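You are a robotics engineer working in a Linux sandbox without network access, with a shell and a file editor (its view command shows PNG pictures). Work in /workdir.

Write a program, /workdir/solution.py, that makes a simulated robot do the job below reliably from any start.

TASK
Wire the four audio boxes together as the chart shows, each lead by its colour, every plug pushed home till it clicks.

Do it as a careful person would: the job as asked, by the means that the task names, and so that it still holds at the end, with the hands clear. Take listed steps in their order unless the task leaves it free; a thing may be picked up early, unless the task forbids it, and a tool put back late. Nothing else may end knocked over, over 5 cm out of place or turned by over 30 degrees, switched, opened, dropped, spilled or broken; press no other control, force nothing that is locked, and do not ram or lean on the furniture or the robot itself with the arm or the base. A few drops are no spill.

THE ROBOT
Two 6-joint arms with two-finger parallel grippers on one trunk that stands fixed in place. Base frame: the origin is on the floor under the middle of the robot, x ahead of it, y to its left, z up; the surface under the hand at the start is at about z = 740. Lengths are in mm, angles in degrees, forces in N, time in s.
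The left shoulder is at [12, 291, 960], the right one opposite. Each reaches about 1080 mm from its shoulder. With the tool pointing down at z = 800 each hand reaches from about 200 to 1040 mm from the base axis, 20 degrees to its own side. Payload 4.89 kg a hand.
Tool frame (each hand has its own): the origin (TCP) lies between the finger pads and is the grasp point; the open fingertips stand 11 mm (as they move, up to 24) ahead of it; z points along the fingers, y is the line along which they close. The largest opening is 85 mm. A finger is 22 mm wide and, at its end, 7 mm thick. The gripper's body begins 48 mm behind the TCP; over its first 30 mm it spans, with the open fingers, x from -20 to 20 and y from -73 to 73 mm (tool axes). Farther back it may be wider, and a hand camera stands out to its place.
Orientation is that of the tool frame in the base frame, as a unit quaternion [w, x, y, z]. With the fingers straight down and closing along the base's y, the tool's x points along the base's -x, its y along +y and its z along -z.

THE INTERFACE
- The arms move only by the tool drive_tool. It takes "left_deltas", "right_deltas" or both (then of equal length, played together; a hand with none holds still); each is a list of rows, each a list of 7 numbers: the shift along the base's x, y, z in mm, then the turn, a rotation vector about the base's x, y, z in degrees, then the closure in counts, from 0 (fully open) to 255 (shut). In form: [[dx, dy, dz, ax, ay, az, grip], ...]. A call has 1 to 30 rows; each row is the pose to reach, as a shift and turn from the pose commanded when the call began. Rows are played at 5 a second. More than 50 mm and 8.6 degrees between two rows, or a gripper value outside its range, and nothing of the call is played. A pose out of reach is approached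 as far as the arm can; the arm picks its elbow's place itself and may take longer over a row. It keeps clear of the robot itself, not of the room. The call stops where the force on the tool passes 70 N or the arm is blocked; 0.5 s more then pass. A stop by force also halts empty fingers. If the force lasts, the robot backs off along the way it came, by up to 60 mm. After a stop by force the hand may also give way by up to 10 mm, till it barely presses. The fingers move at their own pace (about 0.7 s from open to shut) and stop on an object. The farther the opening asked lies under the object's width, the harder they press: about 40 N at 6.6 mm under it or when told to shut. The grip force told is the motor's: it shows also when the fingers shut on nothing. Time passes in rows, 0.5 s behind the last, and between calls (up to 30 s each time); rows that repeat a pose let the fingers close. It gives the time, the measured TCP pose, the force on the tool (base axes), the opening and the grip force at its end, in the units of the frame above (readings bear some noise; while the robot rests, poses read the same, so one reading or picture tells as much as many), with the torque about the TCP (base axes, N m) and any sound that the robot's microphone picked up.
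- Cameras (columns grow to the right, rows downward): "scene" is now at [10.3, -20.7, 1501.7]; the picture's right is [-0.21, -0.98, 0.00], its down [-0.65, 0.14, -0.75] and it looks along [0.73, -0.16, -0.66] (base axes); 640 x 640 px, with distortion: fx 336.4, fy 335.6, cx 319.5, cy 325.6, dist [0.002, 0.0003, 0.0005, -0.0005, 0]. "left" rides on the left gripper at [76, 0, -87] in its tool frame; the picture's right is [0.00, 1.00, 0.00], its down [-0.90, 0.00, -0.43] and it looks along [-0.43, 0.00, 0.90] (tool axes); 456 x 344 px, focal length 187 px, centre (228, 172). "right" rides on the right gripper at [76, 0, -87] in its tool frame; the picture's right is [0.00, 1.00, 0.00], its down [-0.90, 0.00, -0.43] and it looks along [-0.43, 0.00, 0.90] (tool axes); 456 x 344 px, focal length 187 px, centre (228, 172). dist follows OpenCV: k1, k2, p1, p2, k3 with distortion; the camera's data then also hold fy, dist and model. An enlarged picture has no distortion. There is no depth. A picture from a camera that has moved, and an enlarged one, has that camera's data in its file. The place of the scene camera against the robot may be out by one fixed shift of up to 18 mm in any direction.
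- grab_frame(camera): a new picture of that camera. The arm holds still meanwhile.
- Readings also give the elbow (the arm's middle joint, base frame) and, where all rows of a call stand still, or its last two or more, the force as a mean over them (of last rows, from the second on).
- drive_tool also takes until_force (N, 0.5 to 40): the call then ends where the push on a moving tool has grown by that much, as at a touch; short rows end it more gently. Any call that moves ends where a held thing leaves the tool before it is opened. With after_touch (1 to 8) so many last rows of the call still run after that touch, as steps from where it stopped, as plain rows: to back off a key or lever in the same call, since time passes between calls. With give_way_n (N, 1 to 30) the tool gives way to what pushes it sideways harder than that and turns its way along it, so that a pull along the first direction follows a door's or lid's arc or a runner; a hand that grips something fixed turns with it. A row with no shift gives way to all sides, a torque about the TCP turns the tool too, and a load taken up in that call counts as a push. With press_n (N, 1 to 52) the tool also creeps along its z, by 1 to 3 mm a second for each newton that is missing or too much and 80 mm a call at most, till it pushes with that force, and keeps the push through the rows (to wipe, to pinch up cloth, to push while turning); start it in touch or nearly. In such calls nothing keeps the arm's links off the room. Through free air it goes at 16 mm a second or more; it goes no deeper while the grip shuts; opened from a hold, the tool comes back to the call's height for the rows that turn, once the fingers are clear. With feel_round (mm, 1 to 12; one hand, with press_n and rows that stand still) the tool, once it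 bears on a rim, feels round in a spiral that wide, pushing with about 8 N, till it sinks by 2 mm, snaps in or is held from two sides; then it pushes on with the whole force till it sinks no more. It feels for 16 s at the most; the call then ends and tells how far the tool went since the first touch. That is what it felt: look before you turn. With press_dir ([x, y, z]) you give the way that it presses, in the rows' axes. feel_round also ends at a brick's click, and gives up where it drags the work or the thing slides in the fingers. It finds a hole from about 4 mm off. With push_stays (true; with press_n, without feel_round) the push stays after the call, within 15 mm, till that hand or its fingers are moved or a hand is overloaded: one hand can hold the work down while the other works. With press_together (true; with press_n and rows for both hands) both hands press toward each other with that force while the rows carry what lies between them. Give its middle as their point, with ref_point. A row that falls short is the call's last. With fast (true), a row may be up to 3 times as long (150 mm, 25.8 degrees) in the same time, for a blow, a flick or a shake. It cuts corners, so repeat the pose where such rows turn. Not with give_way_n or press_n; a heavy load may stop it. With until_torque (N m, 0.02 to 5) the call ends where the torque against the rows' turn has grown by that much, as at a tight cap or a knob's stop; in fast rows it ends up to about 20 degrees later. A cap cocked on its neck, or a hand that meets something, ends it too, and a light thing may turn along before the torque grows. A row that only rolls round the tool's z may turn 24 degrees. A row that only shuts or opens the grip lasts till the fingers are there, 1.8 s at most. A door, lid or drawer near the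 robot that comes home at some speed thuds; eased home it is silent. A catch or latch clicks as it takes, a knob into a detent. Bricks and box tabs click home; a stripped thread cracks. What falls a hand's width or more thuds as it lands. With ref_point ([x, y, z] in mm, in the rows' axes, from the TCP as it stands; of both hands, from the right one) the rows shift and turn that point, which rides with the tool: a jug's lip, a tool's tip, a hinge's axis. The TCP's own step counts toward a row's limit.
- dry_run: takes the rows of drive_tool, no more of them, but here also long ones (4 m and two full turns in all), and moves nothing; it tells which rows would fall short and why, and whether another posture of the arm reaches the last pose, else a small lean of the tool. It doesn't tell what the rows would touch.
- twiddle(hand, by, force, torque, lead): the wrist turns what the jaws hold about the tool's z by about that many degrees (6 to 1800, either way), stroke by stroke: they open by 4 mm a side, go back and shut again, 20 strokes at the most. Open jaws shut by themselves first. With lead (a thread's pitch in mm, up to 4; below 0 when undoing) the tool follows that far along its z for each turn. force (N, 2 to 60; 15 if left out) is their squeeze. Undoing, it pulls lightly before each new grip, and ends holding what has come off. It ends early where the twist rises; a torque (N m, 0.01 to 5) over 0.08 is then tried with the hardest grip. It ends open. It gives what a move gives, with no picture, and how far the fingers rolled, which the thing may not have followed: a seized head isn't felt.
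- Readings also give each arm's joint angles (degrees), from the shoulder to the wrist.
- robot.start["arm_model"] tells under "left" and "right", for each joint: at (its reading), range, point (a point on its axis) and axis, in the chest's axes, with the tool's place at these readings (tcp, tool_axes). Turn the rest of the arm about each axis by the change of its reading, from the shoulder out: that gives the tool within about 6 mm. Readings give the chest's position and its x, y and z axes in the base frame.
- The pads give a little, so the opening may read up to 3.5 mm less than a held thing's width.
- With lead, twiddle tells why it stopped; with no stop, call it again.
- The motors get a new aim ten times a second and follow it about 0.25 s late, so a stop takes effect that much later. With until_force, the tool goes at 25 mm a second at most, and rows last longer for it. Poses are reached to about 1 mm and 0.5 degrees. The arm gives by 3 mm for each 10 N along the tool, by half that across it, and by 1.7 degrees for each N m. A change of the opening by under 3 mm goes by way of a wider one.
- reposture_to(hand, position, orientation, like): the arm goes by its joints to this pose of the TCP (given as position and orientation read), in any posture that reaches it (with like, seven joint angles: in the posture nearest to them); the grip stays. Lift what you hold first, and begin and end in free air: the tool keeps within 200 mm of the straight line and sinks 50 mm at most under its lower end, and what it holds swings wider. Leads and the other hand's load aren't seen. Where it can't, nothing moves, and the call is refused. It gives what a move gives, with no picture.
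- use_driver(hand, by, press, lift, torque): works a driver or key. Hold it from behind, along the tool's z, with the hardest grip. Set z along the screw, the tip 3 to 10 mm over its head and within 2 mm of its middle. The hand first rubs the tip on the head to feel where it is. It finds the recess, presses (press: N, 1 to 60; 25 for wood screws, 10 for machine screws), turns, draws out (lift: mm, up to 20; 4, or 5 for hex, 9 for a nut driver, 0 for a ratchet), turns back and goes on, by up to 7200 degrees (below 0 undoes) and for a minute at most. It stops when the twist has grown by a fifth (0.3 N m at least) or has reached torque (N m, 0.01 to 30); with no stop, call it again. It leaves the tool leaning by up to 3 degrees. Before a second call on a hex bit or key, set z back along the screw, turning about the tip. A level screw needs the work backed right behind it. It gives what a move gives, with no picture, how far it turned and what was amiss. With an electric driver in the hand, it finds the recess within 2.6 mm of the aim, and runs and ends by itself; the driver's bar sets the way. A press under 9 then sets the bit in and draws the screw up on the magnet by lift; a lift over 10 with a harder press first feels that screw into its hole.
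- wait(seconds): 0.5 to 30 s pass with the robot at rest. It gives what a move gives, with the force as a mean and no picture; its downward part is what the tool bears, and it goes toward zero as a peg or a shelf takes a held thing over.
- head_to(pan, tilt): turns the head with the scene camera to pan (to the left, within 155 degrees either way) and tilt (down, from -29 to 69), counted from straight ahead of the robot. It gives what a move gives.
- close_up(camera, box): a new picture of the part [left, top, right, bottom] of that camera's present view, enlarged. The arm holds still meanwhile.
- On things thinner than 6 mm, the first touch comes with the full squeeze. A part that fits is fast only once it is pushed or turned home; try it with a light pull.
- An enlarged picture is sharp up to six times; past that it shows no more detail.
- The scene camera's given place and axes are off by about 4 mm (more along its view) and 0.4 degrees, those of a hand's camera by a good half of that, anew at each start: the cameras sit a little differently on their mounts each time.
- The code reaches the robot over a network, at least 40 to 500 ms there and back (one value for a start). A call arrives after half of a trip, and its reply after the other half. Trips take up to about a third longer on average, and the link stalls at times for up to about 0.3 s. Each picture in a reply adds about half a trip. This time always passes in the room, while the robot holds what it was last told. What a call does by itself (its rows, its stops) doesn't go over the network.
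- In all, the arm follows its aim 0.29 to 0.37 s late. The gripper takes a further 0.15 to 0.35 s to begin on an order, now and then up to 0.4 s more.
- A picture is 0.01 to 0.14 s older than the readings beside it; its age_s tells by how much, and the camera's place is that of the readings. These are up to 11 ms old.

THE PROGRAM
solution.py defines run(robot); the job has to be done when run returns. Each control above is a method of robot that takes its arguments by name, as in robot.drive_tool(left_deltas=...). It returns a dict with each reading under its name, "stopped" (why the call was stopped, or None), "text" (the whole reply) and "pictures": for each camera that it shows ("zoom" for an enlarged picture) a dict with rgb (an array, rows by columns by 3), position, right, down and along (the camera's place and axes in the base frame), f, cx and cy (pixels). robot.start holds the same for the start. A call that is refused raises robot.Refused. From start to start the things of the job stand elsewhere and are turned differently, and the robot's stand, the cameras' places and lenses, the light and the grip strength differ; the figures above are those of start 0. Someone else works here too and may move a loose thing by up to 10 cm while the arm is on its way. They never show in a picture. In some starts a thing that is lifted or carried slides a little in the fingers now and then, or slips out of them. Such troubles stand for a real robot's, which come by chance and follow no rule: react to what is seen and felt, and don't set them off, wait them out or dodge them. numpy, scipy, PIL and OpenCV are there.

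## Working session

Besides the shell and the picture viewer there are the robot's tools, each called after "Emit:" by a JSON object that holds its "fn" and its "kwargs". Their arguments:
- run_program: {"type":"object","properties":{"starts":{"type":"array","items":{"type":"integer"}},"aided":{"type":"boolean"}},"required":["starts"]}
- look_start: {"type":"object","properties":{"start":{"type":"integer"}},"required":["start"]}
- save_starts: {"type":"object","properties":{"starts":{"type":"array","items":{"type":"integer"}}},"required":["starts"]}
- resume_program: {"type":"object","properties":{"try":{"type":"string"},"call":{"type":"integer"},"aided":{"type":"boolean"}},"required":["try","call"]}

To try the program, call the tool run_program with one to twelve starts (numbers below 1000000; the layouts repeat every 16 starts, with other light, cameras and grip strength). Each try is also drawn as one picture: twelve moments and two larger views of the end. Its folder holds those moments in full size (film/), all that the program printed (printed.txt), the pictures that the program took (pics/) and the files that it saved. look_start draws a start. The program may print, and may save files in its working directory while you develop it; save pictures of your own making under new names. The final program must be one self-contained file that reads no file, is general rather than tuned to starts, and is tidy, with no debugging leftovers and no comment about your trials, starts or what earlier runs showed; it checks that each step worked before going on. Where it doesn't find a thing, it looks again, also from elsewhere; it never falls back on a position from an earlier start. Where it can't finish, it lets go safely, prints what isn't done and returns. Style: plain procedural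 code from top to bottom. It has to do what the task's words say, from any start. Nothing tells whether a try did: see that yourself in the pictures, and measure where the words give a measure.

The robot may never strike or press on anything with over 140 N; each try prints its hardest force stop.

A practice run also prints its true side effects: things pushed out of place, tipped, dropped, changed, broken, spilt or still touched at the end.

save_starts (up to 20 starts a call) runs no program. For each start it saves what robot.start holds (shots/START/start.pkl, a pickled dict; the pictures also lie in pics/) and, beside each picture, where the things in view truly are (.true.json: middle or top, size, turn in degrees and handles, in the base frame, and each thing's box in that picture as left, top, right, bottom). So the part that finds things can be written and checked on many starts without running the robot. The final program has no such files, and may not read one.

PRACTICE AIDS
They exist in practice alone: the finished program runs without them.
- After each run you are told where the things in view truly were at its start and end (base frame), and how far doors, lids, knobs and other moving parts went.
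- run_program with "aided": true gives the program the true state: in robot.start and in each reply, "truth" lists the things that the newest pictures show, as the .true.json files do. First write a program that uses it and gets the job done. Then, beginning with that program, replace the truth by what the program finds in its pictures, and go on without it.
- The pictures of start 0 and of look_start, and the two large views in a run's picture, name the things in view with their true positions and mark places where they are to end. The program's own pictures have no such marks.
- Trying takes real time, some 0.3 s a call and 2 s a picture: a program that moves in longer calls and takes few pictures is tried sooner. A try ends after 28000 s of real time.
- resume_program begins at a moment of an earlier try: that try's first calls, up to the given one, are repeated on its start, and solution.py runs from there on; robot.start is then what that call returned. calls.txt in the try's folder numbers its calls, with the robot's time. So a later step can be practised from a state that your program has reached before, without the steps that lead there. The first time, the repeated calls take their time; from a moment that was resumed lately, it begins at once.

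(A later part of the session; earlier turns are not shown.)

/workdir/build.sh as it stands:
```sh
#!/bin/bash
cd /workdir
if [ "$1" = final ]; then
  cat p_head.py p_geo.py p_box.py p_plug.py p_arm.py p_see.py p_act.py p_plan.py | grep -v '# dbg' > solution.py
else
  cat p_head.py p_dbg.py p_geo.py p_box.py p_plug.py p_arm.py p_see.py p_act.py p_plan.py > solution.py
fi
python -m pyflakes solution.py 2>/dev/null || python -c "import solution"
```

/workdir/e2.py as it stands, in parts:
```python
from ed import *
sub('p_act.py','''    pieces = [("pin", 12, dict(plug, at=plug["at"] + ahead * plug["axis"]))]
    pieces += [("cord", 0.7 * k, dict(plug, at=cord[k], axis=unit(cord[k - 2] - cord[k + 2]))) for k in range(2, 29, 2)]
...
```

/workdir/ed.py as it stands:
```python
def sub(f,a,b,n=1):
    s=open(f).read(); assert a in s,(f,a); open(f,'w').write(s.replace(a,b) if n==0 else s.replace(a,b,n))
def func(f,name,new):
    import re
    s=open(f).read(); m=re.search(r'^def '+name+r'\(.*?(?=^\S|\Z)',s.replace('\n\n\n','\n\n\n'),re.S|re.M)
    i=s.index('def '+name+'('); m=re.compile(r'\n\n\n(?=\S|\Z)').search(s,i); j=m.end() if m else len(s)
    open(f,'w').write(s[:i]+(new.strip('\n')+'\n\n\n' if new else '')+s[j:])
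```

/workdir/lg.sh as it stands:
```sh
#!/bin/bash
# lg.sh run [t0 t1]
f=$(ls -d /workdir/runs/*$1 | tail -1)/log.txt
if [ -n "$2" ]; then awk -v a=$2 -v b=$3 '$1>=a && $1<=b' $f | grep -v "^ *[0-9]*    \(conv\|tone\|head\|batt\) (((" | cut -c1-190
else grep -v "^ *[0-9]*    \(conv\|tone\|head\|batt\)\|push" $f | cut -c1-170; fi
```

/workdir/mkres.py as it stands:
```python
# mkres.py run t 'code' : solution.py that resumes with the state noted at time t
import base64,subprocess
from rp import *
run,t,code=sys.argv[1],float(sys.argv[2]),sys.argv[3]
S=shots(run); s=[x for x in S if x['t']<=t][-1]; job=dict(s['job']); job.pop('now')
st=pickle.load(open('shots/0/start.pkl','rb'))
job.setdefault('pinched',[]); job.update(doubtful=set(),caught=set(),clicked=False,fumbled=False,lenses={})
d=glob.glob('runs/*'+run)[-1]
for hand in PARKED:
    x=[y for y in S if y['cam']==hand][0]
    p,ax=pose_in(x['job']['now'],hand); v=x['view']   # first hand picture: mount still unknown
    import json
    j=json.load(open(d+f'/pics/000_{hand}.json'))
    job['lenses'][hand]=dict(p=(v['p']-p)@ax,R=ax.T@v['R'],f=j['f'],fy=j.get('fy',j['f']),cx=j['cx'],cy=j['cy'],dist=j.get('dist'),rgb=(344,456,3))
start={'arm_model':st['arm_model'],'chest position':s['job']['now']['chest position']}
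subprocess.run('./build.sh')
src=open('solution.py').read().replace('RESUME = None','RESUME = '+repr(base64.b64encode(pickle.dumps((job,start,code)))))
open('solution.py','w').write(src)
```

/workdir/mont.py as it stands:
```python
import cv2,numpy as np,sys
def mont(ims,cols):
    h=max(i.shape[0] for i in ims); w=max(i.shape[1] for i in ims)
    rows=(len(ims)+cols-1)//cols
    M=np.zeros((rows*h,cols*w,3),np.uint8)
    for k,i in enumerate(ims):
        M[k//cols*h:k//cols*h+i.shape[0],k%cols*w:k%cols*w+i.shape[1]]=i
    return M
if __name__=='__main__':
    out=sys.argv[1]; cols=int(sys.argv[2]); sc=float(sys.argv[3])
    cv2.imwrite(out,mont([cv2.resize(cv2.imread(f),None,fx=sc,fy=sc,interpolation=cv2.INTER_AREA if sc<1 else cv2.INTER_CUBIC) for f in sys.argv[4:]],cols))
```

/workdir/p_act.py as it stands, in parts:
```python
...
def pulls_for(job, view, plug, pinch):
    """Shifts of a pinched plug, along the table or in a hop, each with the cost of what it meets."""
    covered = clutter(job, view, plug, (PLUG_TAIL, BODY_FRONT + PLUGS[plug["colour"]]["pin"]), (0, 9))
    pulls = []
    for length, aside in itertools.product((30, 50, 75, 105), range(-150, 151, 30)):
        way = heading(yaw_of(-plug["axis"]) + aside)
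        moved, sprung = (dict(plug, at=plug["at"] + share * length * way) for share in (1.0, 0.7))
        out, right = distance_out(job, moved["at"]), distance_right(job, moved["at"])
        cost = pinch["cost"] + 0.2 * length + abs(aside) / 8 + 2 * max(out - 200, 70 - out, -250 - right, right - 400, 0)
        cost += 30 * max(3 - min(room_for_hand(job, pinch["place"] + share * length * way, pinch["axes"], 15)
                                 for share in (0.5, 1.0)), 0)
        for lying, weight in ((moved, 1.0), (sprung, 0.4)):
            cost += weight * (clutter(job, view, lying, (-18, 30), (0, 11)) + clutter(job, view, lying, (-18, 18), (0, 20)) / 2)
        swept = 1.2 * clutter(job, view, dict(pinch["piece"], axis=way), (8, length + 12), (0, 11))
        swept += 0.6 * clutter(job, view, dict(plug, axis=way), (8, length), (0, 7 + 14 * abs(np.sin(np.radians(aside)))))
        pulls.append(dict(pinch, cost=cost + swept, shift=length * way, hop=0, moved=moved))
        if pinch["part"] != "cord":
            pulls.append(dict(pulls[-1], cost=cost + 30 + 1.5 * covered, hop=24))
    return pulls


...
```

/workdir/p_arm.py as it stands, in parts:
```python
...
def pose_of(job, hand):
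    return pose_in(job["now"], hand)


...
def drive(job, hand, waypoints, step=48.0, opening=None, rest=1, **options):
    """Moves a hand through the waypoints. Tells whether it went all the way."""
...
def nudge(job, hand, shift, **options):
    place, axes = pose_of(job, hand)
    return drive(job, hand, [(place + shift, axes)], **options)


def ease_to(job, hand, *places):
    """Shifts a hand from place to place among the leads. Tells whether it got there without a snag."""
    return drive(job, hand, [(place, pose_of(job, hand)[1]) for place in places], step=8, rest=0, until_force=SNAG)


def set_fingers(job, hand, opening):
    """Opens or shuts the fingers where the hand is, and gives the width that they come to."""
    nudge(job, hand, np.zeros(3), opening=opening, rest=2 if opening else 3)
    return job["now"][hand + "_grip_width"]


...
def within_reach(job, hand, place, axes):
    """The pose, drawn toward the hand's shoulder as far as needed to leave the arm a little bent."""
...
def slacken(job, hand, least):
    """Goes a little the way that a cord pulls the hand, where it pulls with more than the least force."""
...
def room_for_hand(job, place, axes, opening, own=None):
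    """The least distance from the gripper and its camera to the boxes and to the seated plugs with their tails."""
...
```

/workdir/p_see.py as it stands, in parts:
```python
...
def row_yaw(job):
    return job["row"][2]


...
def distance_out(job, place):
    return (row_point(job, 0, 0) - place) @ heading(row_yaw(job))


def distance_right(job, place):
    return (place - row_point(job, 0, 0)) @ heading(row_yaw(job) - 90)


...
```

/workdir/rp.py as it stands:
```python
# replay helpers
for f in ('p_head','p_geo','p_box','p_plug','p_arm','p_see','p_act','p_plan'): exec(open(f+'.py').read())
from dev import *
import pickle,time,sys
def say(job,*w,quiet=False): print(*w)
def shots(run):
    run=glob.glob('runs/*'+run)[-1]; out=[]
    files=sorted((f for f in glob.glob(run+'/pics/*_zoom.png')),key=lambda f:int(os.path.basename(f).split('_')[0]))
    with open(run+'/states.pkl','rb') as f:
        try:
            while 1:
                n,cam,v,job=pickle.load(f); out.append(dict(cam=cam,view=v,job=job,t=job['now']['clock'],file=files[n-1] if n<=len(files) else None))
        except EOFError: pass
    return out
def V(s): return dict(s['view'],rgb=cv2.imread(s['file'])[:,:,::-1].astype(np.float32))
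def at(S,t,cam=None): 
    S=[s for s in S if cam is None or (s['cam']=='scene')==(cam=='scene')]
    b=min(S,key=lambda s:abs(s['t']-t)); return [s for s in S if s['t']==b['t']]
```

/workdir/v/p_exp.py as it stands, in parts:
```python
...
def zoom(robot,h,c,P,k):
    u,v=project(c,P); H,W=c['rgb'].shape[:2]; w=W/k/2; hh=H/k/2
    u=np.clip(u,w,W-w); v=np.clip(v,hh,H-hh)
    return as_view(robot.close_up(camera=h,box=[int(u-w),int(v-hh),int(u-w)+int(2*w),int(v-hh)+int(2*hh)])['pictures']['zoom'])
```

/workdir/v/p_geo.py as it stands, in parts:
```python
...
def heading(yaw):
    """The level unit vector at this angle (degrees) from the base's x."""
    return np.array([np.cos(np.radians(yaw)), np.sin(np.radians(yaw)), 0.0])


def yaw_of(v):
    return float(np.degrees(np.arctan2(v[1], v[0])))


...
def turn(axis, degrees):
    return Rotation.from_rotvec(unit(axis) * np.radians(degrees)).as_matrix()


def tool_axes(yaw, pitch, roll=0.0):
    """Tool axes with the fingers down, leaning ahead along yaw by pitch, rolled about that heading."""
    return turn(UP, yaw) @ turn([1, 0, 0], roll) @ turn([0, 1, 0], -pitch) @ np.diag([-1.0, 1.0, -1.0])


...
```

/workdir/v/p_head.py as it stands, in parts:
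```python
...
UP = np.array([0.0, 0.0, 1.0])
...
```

View /workdir/v/a.png

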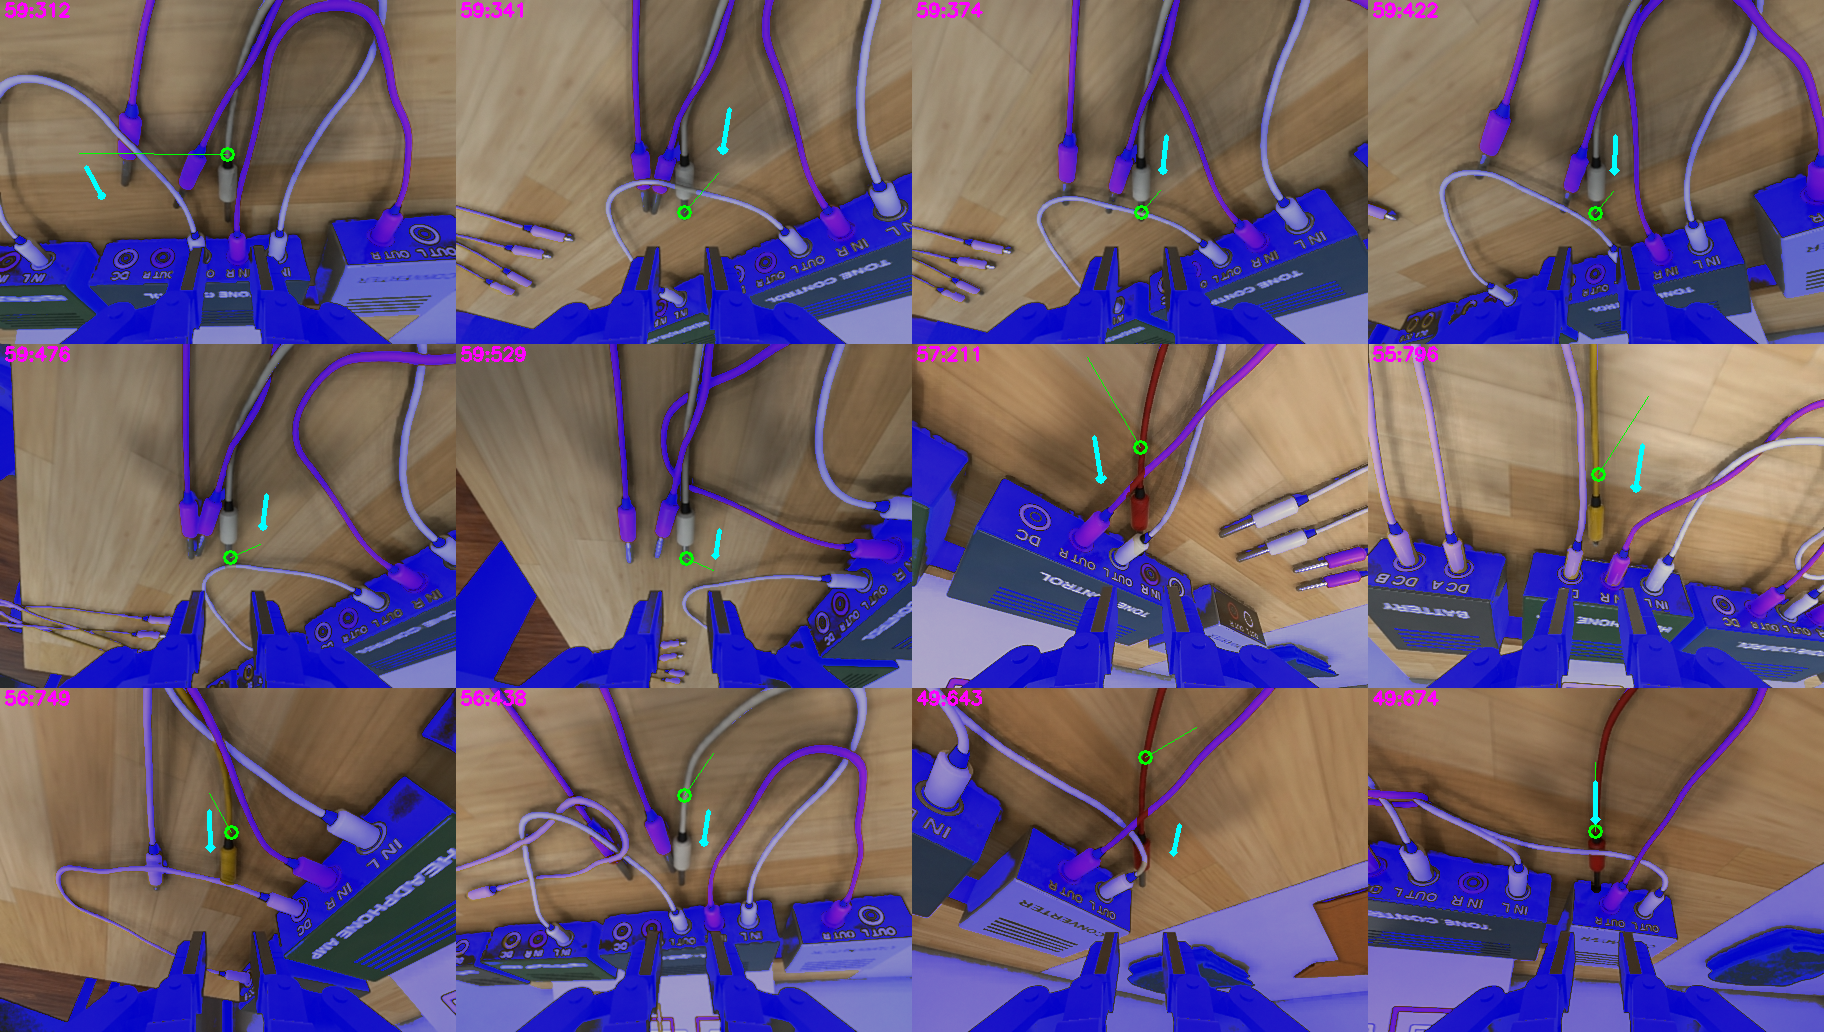

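```bash
cd /workdir && python - <<'E'
from ed import *
sub('p_act.py','(30, 50, 75, 105), range(-150','(38, 56, 78, 105), range(-150')
E
python mkres.py 011_start57 205 'say(job,job["now"]["right_force"]); let_go(job,"right",14); survey(job); print(open("log.txt").read())'
```

```text
(no output)
```

Emit:
{"fn": "resume_program", "kwargs": {"try": "011_start57", "call": 140}}

```text
start 57: the program ran to its end; ended at 233 s after 14 calls; force stops 0; side effects: none; picture: runs/013_start57/film.png
truly, at the start (base frame, mm): white signal lead middle [741.0, 74.0, 743.0]; white jack plug middle [816.0, -3.0, 746.0], turned -147.0 degrees; white jack plug middle [779.0, -26.0, 746.0], turned -147.0 degrees; red signal lead middle [815.0, 167.0, 743.0]; red jack plug middle [882.0, 83.0, 746.0], turned -153.0 degrees; red jack plug middle [843.0, 63.0, 746.0], turned -153.0 degrees; white signal lead middle [575.0, -22.0, 743.0]; white jack plug middle [642.0, -107.0, 746.0], turned -154.0 degrees; white jack plug middle [602.0, -126.0, 746.0], turned -154.0 degrees; red signal lead middle [639.0, 21.0, 743.0]; red jack plug middle [733.0, -32.0, 746.0], turned -131.0 degrees; red jack plug middle [703.0, -65.0, 746.0], turned -131.0 degrees; yellow power lead middle [375.0, -269.0, 742.0]; yellow power plug middle [492.0, -275.0, 746.0], turned -104.0 degrees; yellow power plug middle [481.0, -317.0, 746.0], turned -104.0 degrees; yellow power lead middle [523.0, -179.0, 742.0]
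truly, at the end (base frame, mm): white signal lead middle [741.0, 74.0, 743.0]; white jack plug middle [816.0, -3.0, 746.0], turned -147.0 degrees; white jack plug middle [779.0, -26.0, 746.0], turned -147.0 degrees; red signal lead middle [815.0, 167.0, 743.0]; red jack plug middle [882.0, 83.0, 746.0], turned -153.0 degrees; red jack plug middle [843.0, 63.0, 746.0], turned -153.0 degrees; white signal lead middle [672.0, -124.0, 755.0]; white jack plug middle [796.0, -138.0, 766.0], turned -135.0 degrees; white jack plug middle [687.0, -247.0, 766.0], turned -136.0 degrees; red signal lead middle [675.0, -90.0, 749.0]; red jack plug middle [771.0, -164.0, 766.0], turned -135.0 degrees; red jack plug middle [706.0, -174.0, 747.0], turned -129.0 degrees; yellow power lead middle [375.0, -269.0, 742.0]; yellow power plug middle [492.0, -275.0, 746.0], turned -104.0 degrees; yellow power plug middle [481.0, -317.0, 746.0], turned -104.0 degrees; yellow power lead middle [523.0, -179.0, 742.0]
 215 [0.9, -0.4, -0.2]
 221    stop: row 7 (right hand): the force on the tool changed by as much as was asked; the  {'until_force': 2.5}
 222    pull [1.0, -1.3, -1.0]
 232    tone (([ 0. , -0.1, -0. ]), ([1. , 1. , 0.5, 0.3, 1. ]))
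 232    head (([ 0.,  0., -0.]), ([0.5, 1. , 1. ]))
 232    conv (([ 0., -0., -0.]), ([1., 1.]))
 232    batt (([ 0.,  0., -0.]), ([1., 1.]))
```

```bash
cd /workdir; ./lg.sh 011_start51 586 632 | cut -c1-120; python mkres.py 011_start51 612 'say(job,job["now"]["right_force"]); let_go(job,"right"); survey(job); print(open("log.txt").read())'
```

```text
 586    tone (([-0. , -0.1,  0. ]), ([0.3, 1. , 0.1, 0. , 0.6]))
 586    head (([ 0.1,  0. , -0. ]), ([0.4, 0. , 0.6]))
 586    conv (([-1.2, -2. ,  0.4]), ([0.3, 0.2]))
 586    batt (([ 0.1,  0. , -0. ]), ([0.6, 0.5]))
 586 survey 11 [('r', 1.5)]
 586 red s,d,yaw -132 42 15 -> ('tone control', 1) ['right', 35, 0, 711, 0] 
 594   look [ 1.2 -0.3 -2.7] z 4.3 dyaw 2 tilt 3 sc 2.0 fit 0.86
 601   grip [ 0.  0. 24.  0.] short 1.4 w 12.9
 612   box (([-0.2,  1. ,  0.8]), ([0. , 0.3, 0. , 0. , 0.3]))
 612   held [-0.2 -0.3  1.8] [-0.  0. -0.] 0.86 1
 618   in 19.2 [-0.8, 3.4, -0.9]
 618    push 0.0 [-1.  3. -1.] 3
 620    push 1.6 [-6.  6. -1.] 8
 621    push 5.0 [-7.  6. -0.] 9
 622    push 8.3 [-5. 10. -2.] 11
 623    push 12.2 [-7.  6. -0.] 9
 623   home True [ 1.4  0.1 -0.6] 9
 632    tone None
 632    head (([-0.9, -0.8,  0.5]), ([0.4, 0. , 0.6]))
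 632    conv None
 632    batt (([-0.,  0.,  0.]), ([0.4, 0.6]))
 632 troubles [0, 0, 0, 0, 0, 0, 0, 0, 0, 0, 1, 0]
```

Emit:
{"fn": "resume_program", "kwargs": {"try": "011_start51", "call": 367}}

```text
start 51: the program ran to its end; ended at 669 s after 43 calls; force stops 0; side effects: wj converter box tipped; wj tone box tipped; wj tone box was pushed out of place; picture: runs/014_start51/film.png
truly, at the start (base frame, mm): white signal lead middle [760.0, -34.0, 743.0]; white jack plug middle [844.0, -100.0, 746.0], turned -140.0 degrees; white jack plug middle [810.0, -128.0, 746.0], turned -140.0 degrees; red signal lead middle [838.0, 42.0, 743.0]; red jack plug middle [906.0, -41.0, 746.0], turned -152.0 degrees; red jack plug middle [867.0, -62.0, 746.0], turned -152.0 degrees; white signal lead middle [619.0, -208.0, 744.0]; white jack plug middle [707.0, -277.0, 746.0], turned -139.0 degrees; white jack plug middle [666.0, -298.0, 747.0], turned -138.0 degrees; red signal lead middle [718.0, -116.0, 743.0]; red jack plug middle [773.0, -209.0, 746.0], turned -161.0 degrees; red jack plug middle [731.0, -223.0, 746.0], turned -161.0 degrees; yellow power lead middle [485.0, -367.0, 742.0]; yellow power plug middle [563.0, -453.0, 746.0], turned -149.0 degrees; yellow power plug middle [525.0, -476.0, 746.0], turned -149.0 degrees; yellow power lead middle [554.0, -214.0, 744.0]
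truly, at the end (base frame, mm): white signal lead middle [578.0, -348.0, 755.0]; white jack plug middle [650.0, -255.0, 746.0], turned -67.0 degrees; white jack plug middle [629.0, -417.0, 748.0], turned 65.0 degrees; red signal lead middle [689.0, -283.0, 917.0]; red jack plug middle [745.0, -211.0, 854.0], turned 8.0 degrees; red jack plug middle [710.0, -344.0, 851.0], turned 0.0 degrees; white signal lead middle [730.0, -362.0, 834.0]; white jack plug middle [746.0, -342.0, 850.0], turned -180.0 degrees; white jack plug middle [718.0, -354.0, 766.0], turned 46.0 degrees; red signal lead middle [688.0, -357.0, 852.0]; red jack plug middle [781.0, -341.0, 849.0], turned -1.0 degrees; red jack plug middle [695.0, -382.0, 766.0], turned -135.0 degrees; yellow power lead middle [541.0, -363.0, 753.0]; yellow power plug middle [662.0, -400.0, 766.0], turned -135.0 degrees; yellow power plug middle [578.0, -483.0, 766.0], turned -136.0 degrees; yellow power lead middle [678.0, -371.0, 806.0]
 622 [-2.9, 6.7, 0.4]
 628    stop: row 6 (right hand): the force on the tool changed by as much as was asked; the  {'until_force': 2.5}
 630    pull [0.5, 1.4, -1.8]
 633    stop: row 4 (right hand): the force on the tool changed by as much as was asked; the  {'until_force': 2.5}
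 634    pull [1.5, 1.0, -2.1]
 637    stop: row 3 (right hand): the force on the tool changed by as much as was asked; the  {'until_force': 2.5}
 639    pull [1.2, 0.6, -2.2]
 642    stop: row 2 (right hand): the force on the tool changed by as much as was asked; the  {'until_force': 3}
 643    pull [-0.1, 1.2, -2.8]
 646    stop: row 2 (right hand): the force on the tool changed by as much as was asked; the  {'until_force': 3}
 647    pull [-0.9, -0.4, -2.9]
 650    stop: row 2 (right hand): the force on the tool changed by as much as was asked; the  {'until_force': 4}
 651    pull [1.2, 0.0, -4.9]
 654    stop: row 3 (right hand): the force on the tool changed by as much as was asked; the  {'until_force': 4}
 655    pull [-0.3, 0.2, -7.9]
 659    stop: row 6 (right hand): the force on the tool changed by as much as was asked; the  {'until_force': 5}
 661    pull [0.9, -2.0, -10.9]
 668    tone None
 668    head None
 668    conv None
 668    batt (([-0. ,  0.1, -0. ]), ([0.6, 0.5]))
 668   doubtful {('headphone amp', 0), ('converter', 1), ('headphone amp', 2), ('tone control', 0), ('converter', 0), ('tone control', 3), ('tone control', 4), ('tone control', 2)}
```

```bash
cd /workdir && ls runs/014_start51/pics runs/014_start51/film; python - <<'E'
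import cv2,glob
from mont import mont
f=sorted(glob.glob('runs/014_start51/pics/*zoom.png'))
ims=[cv2.imread(x) for x in f]
ims=[cv2.resize(i,None,fx=1.3,fy=1.3) for i in ims if i.shape[0]!=640][:6]
cv2.imwrite('v/a.png',mont(ims,3))
E
```

```text
runs/014_start51/film:
00_0s.png
01_24s.png
02_63s.png
03_91s.png
04_116s.png
05_165s.png
06_209s.png
07_294s.png
08_368s.png
09_463s.png
10_622s.png
11_669s.png

runs/014_start51/pics:
417_scene.json
417_scene.png
421_zoom.json
421_zoom.png
425_zoom.json
425_zoom.png
429_zoom.json
429_zoom.png
433_zoom.json
433_zoom.png
437_zoom.json
437_zoom.png
441_zoom.json
441_zoom.png
445_zoom.json
445_zoom.png
450_zoom.json
450_zoom.png
455_zoom.json
455_zoom.png
456_zoom.json
456_zoom.png
457_zoom.json
457_zoom.png
458_zoom.json
458_zoom.png
459_zoom.json
459_zoom.png
```

View /workdir/v/a.png

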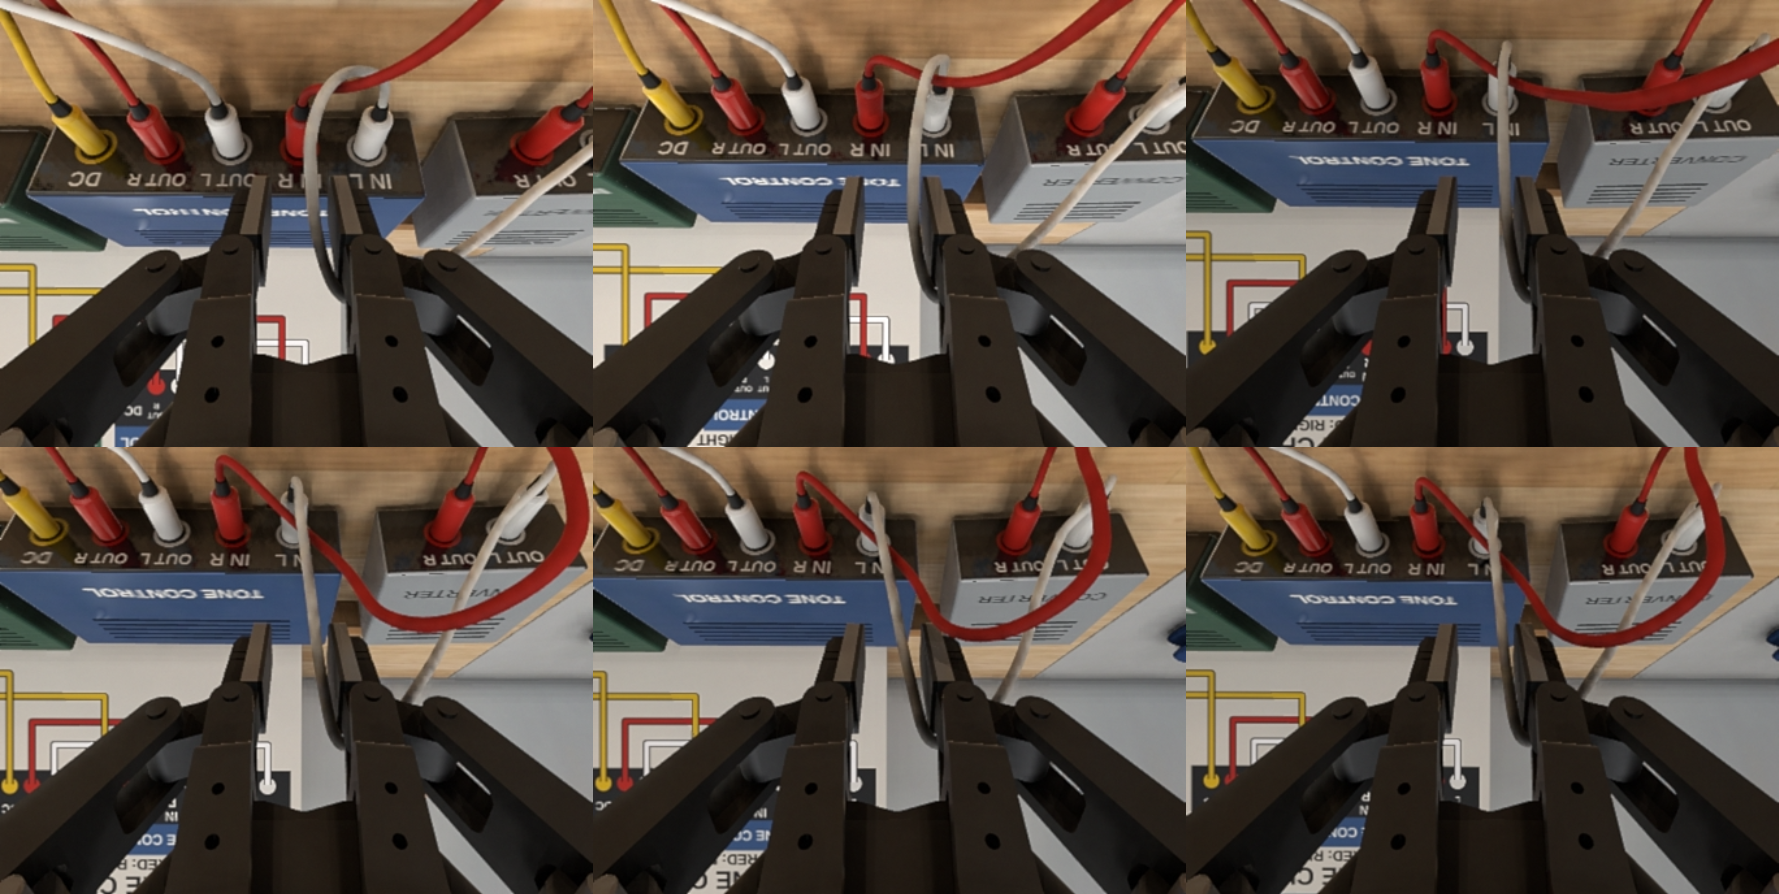

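View /workdir/runs/014_start51/film.png

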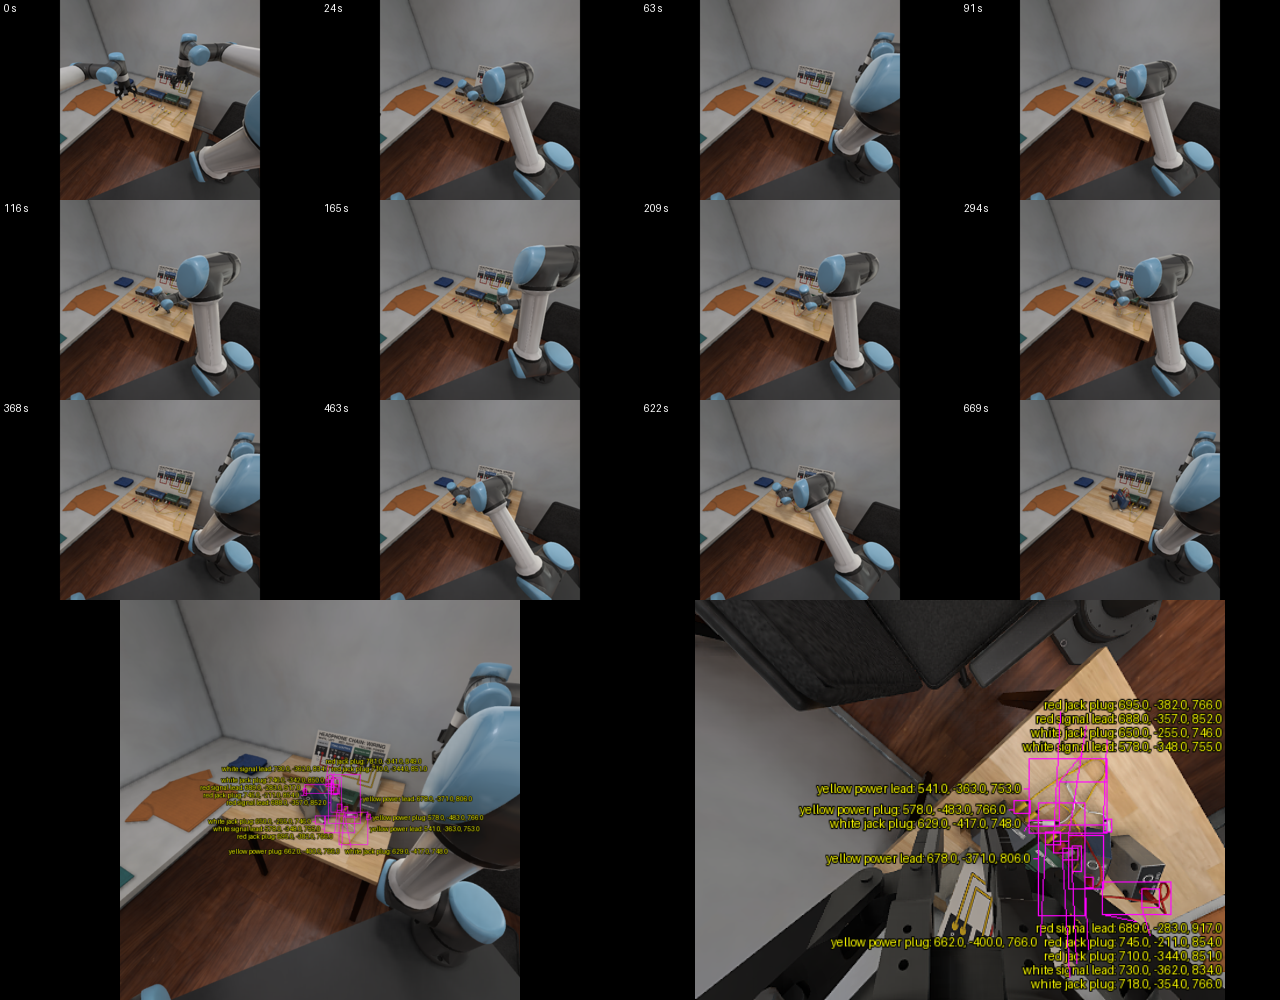

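```bash
cd /workdir && cat > x.txt <<'E'
hand="right"
def snap(job,hand,tag):
    job["now"]=job["robot"].wait(seconds=0.5); p,a=pose_of(job,hand)
    print(tag,round(distance_right(job,p)),round(distance_out(job,p)),round(p[2]-job["table"]),(np.array(job["now"][hand+"_force"])@turn(UP,row_yaw(job))).round(1))
    job["robot"].close_up(camera=hand, box=[57, 86, 399, 344])
set_fingers(job,hand,23); snap(job,hand,"open")
p,a=pose_of(job,hand); w=heading(row_yaw(job))
ok=drive(job,hand,[(p-15*a[:,2],a),(p-15*a[:,2]+150*UP,a)],step=10,rest=0,until_force=2.5); snap(job,hand,"up %s"%ok)
nudge(job,hand,-25*UP,step=10); snap(job,hand,"down")
ok=nudge(job,hand,-60*w,step=10,until_force=3); snap(job,hand,"back %s"%ok)
ok=nudge(job,hand,100*UP,step=10,until_force=2.5); snap(job,hand,"up %s"%ok)
E
python mkres.py 011_start51 612 "$(cat x.txt)"
cat > zz.py <<'E'
import cv2,glob,sys
from mont import mont
f=sorted(glob.glob(sorted(glob.glob('runs/*'))[-1]+'/pics/*zoom.png'))
ims=[cv2.imread(x) for x in f]
ims=[i for i in ims if i.shape[0]!=640][:12]
cv2.imwrite('v/a.png',mont(ims,3 if len(ims)<7 else 4))
E
```

```text
(no output)
```

Emit:
{"fn": "resume_program", "kwargs": {"try": "011_start51", "call": 367}}

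```text
start 51: the program ran to its end; ended at 641 s after 17 calls; force stops 0; side effects: wj white lead0 is still touched; picture: runs/015_start51/film.png
truly, at the start (base frame, mm): white signal lead middle [760.0, -34.0, 743.0]; white jack plug middle [844.0, -100.0, 746.0], turned -140.0 degrees; white jack plug middle [810.0, -128.0, 746.0], turned -140.0 degrees; red signal lead middle [838.0, 42.0, 743.0]; red jack plug middle [906.0, -41.0, 746.0], turned -152.0 degrees; red jack plug middle [867.0, -62.0, 746.0], turned -152.0 degrees; white signal lead middle [619.0, -208.0, 744.0]; white jack plug middle [707.0, -277.0, 746.0], turned -139.0 degrees; white jack plug middle [666.0, -298.0, 747.0], turned -138.0 degrees; red signal lead middle [718.0, -116.0, 743.0]; red jack plug middle [773.0, -209.0, 746.0], turned -161.0 degrees; red jack plug middle [731.0, -223.0, 746.0], turned -161.0 degrees; yellow power lead middle [485.0, -367.0, 742.0]; yellow power plug middle [563.0, -453.0, 746.0], turned -149.0 degrees; yellow power plug middle [525.0, -476.0, 746.0], turned -149.0 degrees; yellow power lead middle [554.0, -214.0, 744.0]
truly, at the end (base frame, mm): white signal lead middle [844.0, -115.0, 802.0]; white jack plug middle [957.0, -91.0, 766.0], turned -130.0 degrees; white jack plug middle [873.0, -182.0, 766.0], turned -135.0 degrees; red signal lead middle [826.0, -92.0, 789.0]; red jack plug middle [934.0, -119.0, 766.0], turned -131.0 degrees; red jack plug middle [846.0, -205.0, 766.0], turned -136.0 degrees; white signal lead middle [706.0, -240.0, 762.0]; white jack plug middle [821.0, -232.0, 766.0], turned 45.0 degrees; white jack plug middle [721.0, -352.0, 766.0], turned 44.0 degrees; red signal lead middle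 [676.0, -252.0, 756.0]; red jack plug middle [796.0, -257.0, 766.0], turned -135.0 degrees; red jack plug middle [698.0, -379.0, 766.0], turned -136.0 degrees; yellow power lead middle [544.0, -360.0, 754.0]; yellow power plug middle [665.0, -397.0, 766.0], turned -135.0 degrees; yellow power lead middle [632.0, -293.0, 754.0]; yellow power plug middle [764.0, -275.0, 766.0], turned -136.0 degrees
open -37 31 48 [-0.8 -0.5  0.4]
up False -36 37 81 [-0.1  1.3 -1.4]
down -36 37 57 [ 0.3 -0.6 -0.4]
back True -35 97 56 [-0.4  1.1  0. ]
up False -37 97 80 [ 1.1  1.3 -1. ]
```

```bash
cd /workdir && python zz.py
```

```text
(no output)
```

View /workdir/v/a.png

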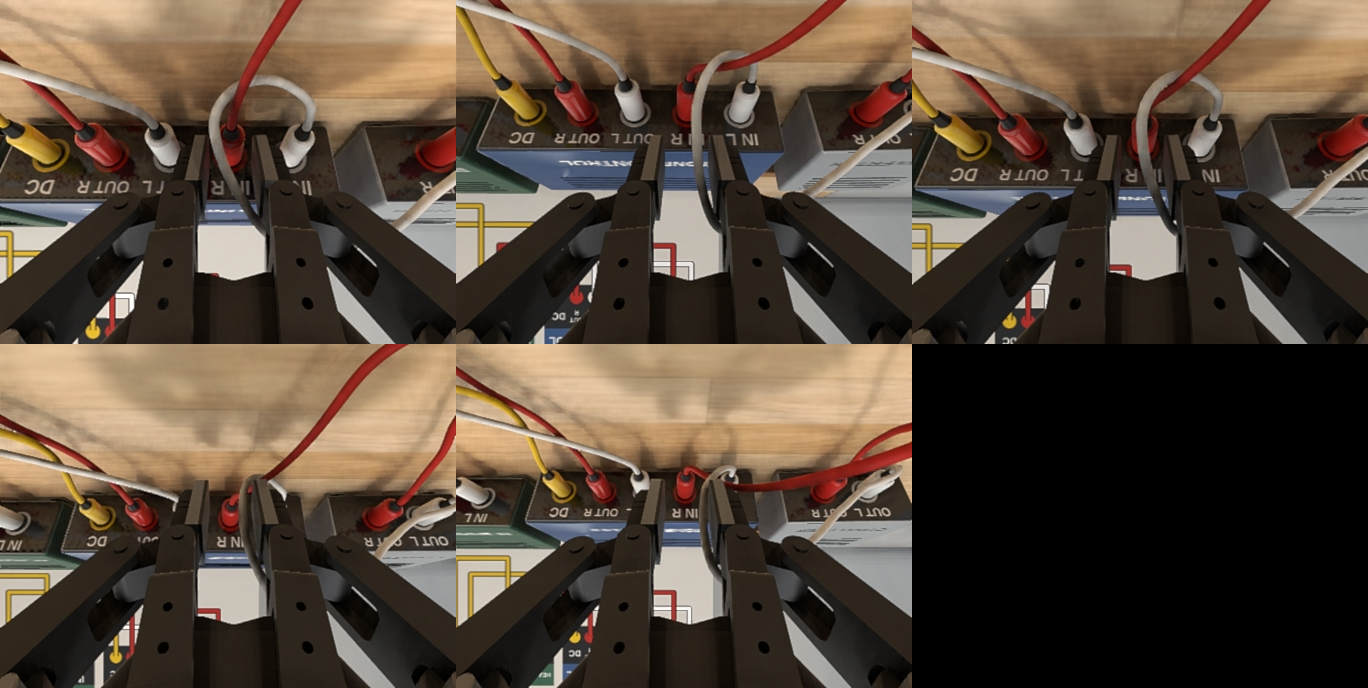

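```bash
cd /workdir && head -8 x.txt > y.txt && cat >> y.txt <<'E'
nudge(job,hand,-15*UP,step=10)
set_fingers(job,hand,85); snap(job,hand,"wide")
ok=nudge(job,hand,-50*w,step=10,until_force=3); snap(job,hand,"back %s"%ok)
ok=nudge(job,hand,130*UP,step=10,until_force=2.5); snap(job,hand,"up %s"%ok)
E
python mkres.py 011_start51 612 "$(cat y.txt)"
```

```text
(no output)
```

Emit:
{"fn": "resume_program", "kwargs": {"try": "011_start51", "call": 367}}

```text
start 51: the program ran to its end; ended at 647 s after 18 calls; force stops 0; side effects: none; picture: runs/016_start51/film.png
truly, at the start (base frame, mm): white signal lead middle [760.0, -34.0, 743.0]; white jack plug middle [844.0, -100.0, 746.0], turned -140.0 degrees; white jack plug middle [810.0, -128.0, 746.0], turned -140.0 degrees; red signal lead middle [838.0, 42.0, 743.0]; red jack plug middle [906.0, -41.0, 746.0], turned -152.0 degrees; red jack plug middle [867.0, -62.0, 746.0], turned -152.0 degrees; white signal lead middle [619.0, -208.0, 744.0]; white jack plug middle [707.0, -277.0, 746.0], turned -139.0 degrees; white jack plug middle [666.0, -298.0, 747.0], turned -138.0 degrees; red signal lead middle [718.0, -116.0, 743.0]; red jack plug middle [773.0, -209.0, 746.0], turned -161.0 degrees; red jack plug middle [731.0, -223.0, 746.0], turned -161.0 degrees; yellow power lead middle [485.0, -367.0, 742.0]; yellow power plug middle [563.0, -453.0, 746.0], turned -149.0 degrees; yellow power plug middle [525.0, -476.0, 746.0], turned -149.0 degrees; yellow power lead middle [554.0, -214.0, 744.0]
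truly, at the end (base frame, mm): white signal lead middle [848.0, -117.0, 793.0]; white jack plug middle [957.0, -91.0, 766.0], turned -131.0 degrees; white jack plug middle [873.0, -182.0, 766.0], turned -135.0 degrees; red signal lead middle [821.0, -88.0, 762.0]; red jack plug middle [934.0, -119.0, 766.0], turned -131.0 degrees; red jack plug middle [846.0, -205.0, 766.0], turned -136.0 degrees; white signal lead middle [706.0, -240.0, 762.0]; white jack plug middle [821.0, -232.0, 766.0], turned 45.0 degrees; white jack plug middle [721.0, -352.0, 766.0], turned 44.0 degrees; red signal lead middle [676.0, -252.0, 756.0]; red jack plug middle [796.0, -257.0, 766.0], turned -135.0 degrees; red jack plug middle [698.0, -379.0, 766.0], turned -136.0 degrees; yellow power lead middle [544.0, -360.0, 754.0]; yellow power plug middle [665.0, -397.0, 766.0], turned -135.0 degrees; yellow power lead middle [632.0, -293.0, 754.0]; yellow power plug middle [764.0, -275.0, 766.0], turned -136.0 degrees
open -37 31 48 [-0.8 -0.5  0.4]
up False -36 37 82 [-0.1  1.3 -1.4]
wide -36 37 67 [-1.5 -0.2 -0.2]
back True -37 87 67 [-0.1  0.6  0.4]
up True -37 87 196 [-0.1 -1.3 -0.5]
```

```bash
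cd /workdir && python zz.py
```

```text
(no output)
```

View /workdir/v/a.png

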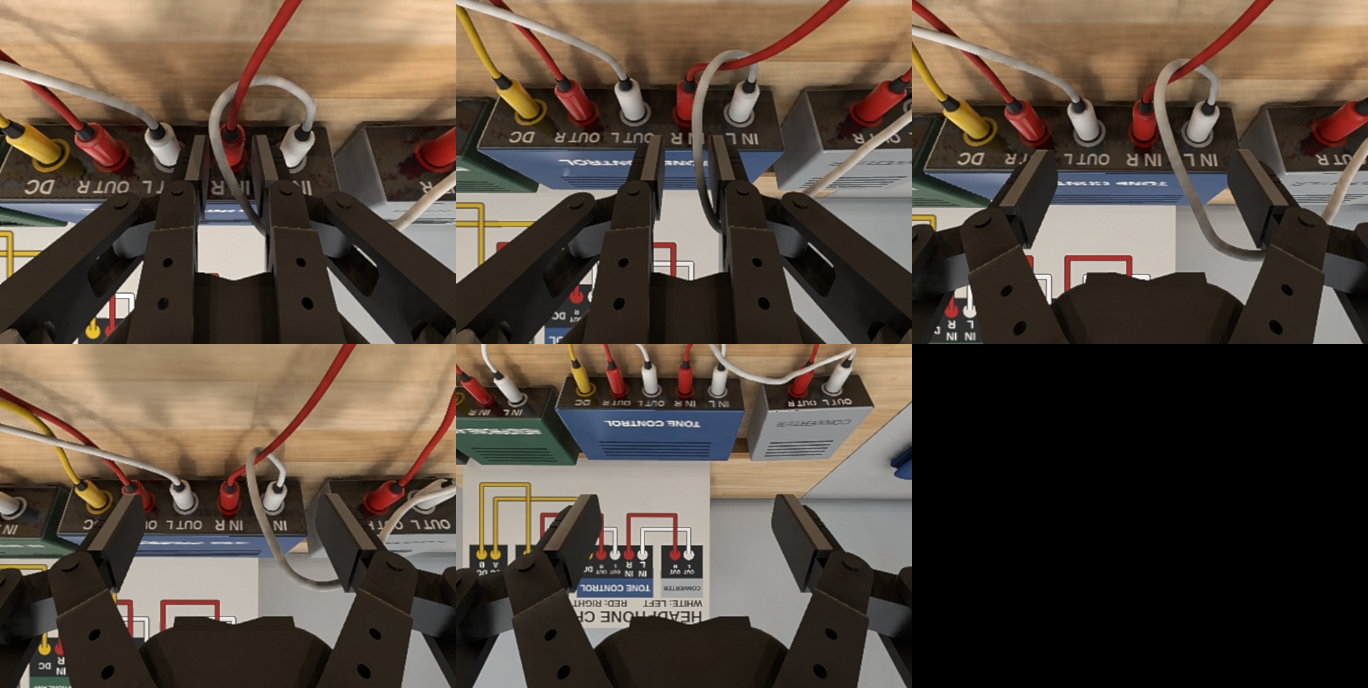

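```bash
cd /workdir && cat > e3.py <<'E'
from ed import *
func('p_arm.py','let_go','''
def shake_off(job, hand, aside):
    """Backs a hand out of a cord that is wedged in its fingers, opening them wide where there is room."""
    for _ in range(2):
        place, axes = pose_of(job, hand)
        if room_for_hand(job, place, axes, 85) > 0:
            set_fingers(job, hand, 85)
        ease_to(job, hand, place + 25 * heading(yaw_of(axes[:, 1]) + 90 + aside))


def let_go(job, hand, opening=23):
    """Opens the fingers a little and lifts them out of the leads. A cord that comes up with them is given slack
    or shaken off; a hand that stays caught is left where it is."""
    set_fingers(job, hand, opening)
    slacken(job, hand, 2.0)
    low, axes = pose_of(job, hand)
    waypoints = [(low - 15 * axes[:, 2], axes)]
    for aside in (None, 0, None, 70, None, -70, None, 180, None, 0, None):
        place = waypoints[0][0] if waypoints else pose_of(job, hand)[0]
        waypoints.append(within_reach(job, hand, np.r_[place[:2], job["table"] + 200], axes))
        if drive(job, hand, waypoints, step=10, rest=2, until_force=2.5) \\
                and np.linalg.norm(job["now"][hand + "_force"]) < 4:
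            return
        job["robot"].close_up(camera=hand, box=[57, 86, 399, 344])  # dbg
        waypoints = []
        if aside is None:
            slacken(job, hand, 0.0)
        nudge(job, hand, -UP * np.clip(pose_of(job, hand)[0][2] - low[2] - 5, 0, 15), step=8)
        if aside is not None:
            shake_off(job, hand, aside)
    job["caught"].add(hand)
''')
E
python e3.py; python mkres.py 011_start51 612 'say(job,job["now"]["right_force"]); let_go(job,"right"); survey(job); print(open("log.txt").read())'; python -c "
exec(open('p_head.py').read());exec(open('p_geo.py').read())
print(yaw_of(tool_axes(-45,30,10)[:,1]))"
```

```text
45.0
```

Emit:
{"fn": "resume_program", "kwargs": {"try": "011_start51", "call": 367}}

```text
start 51: the program ran to its end; ended at 655 s after 22 calls; force stops 0; side effects: none; picture: runs/017_start51/film.png
truly, at the start (base frame, mm): white signal lead middle [760.0, -34.0, 743.0]; white jack plug middle [844.0, -100.0, 746.0], turned -140.0 degrees; white jack plug middle [810.0, -128.0, 746.0], turned -140.0 degrees; red signal lead middle [838.0, 42.0, 743.0]; red jack plug middle [906.0, -41.0, 746.0], turned -152.0 degrees; red jack plug middle [867.0, -62.0, 746.0], turned -152.0 degrees; white signal lead middle [619.0, -208.0, 744.0]; white jack plug middle [707.0, -277.0, 746.0], turned -139.0 degrees; white jack plug middle [666.0, -298.0, 747.0], turned -138.0 degrees; red signal lead middle [718.0, -116.0, 743.0]; red jack plug middle [773.0, -209.0, 746.0], turned -161.0 degrees; red jack plug middle [731.0, -223.0, 746.0], turned -161.0 degrees; yellow power lead middle [485.0, -367.0, 742.0]; yellow power plug middle [563.0, -453.0, 746.0], turned -149.0 degrees; yellow power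 plug middle [525.0, -476.0, 746.0], turned -149.0 degrees; yellow power lead middle [554.0, -214.0, 744.0]
truly, at the end (base frame, mm): white signal lead middle [851.0, -121.0, 794.0]; white jack plug middle [957.0, -91.0, 766.0], turned -131.0 degrees; white jack plug middle [873.0, -182.0, 766.0], turned -135.0 degrees; red signal lead middle [821.0, -88.0, 761.0]; red jack plug middle [934.0, -119.0, 766.0], turned -131.0 degrees; red jack plug middle [846.0, -205.0, 766.0], turned -136.0 degrees; white signal lead middle [706.0, -240.0, 762.0]; white jack plug middle [821.0, -232.0, 766.0], turned 45.0 degrees; white jack plug middle [721.0, -352.0, 766.0], turned 44.0 degrees; red signal lead middle [676.0, -252.0, 756.0]; red jack plug middle [796.0, -257.0, 766.0], turned -135.0 degrees; red jack plug middle [698.0, -379.0, 766.0], turned -136.0 degrees; yellow power lead middle [544.0, -360.0, 754.0]; yellow power plug middle [665.0, -397.0, 766.0], turned -135.0 degrees; yellow power plug middle [578.0, -483.0, 767.0], turned -136.0 degrees; yellow power lead middle [632.0, -293.0, 754.0]
 622 [-2.9, 6.7, 0.4]
 629    stop: row 6 (right hand): the force on the tool changed by as much as was asked; the  {'until_force': 2.5}
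 630    pull [0.9, 1.0, -1.4]
 635    stop: row 3 (right hand): the force on the tool changed by as much as was asked; the  {'until_force': 2.5}
 654    tone (([ 0.5, -1.1, -0.8]), ([0.2, 0.5, 0.4, 0.1, 0.6]))
 654    head (([ 0.6, -0.1, -0.3]), ([0.5, 0. , 0.6]))
 654    conv (([-0.3,  0.1, -0. ]), ([0.4, 0.1]))
 654    batt (([-0., -0., -0.]), ([0.6, 0.5]))
 654   doubtful {('headphone amp', 0)}
```

```bash
cd /workdir && ./build.sh && grep -c "" solution.py && grep -n "^RESUME" solution.py
```

```text
1527
41:RESUME = None
```

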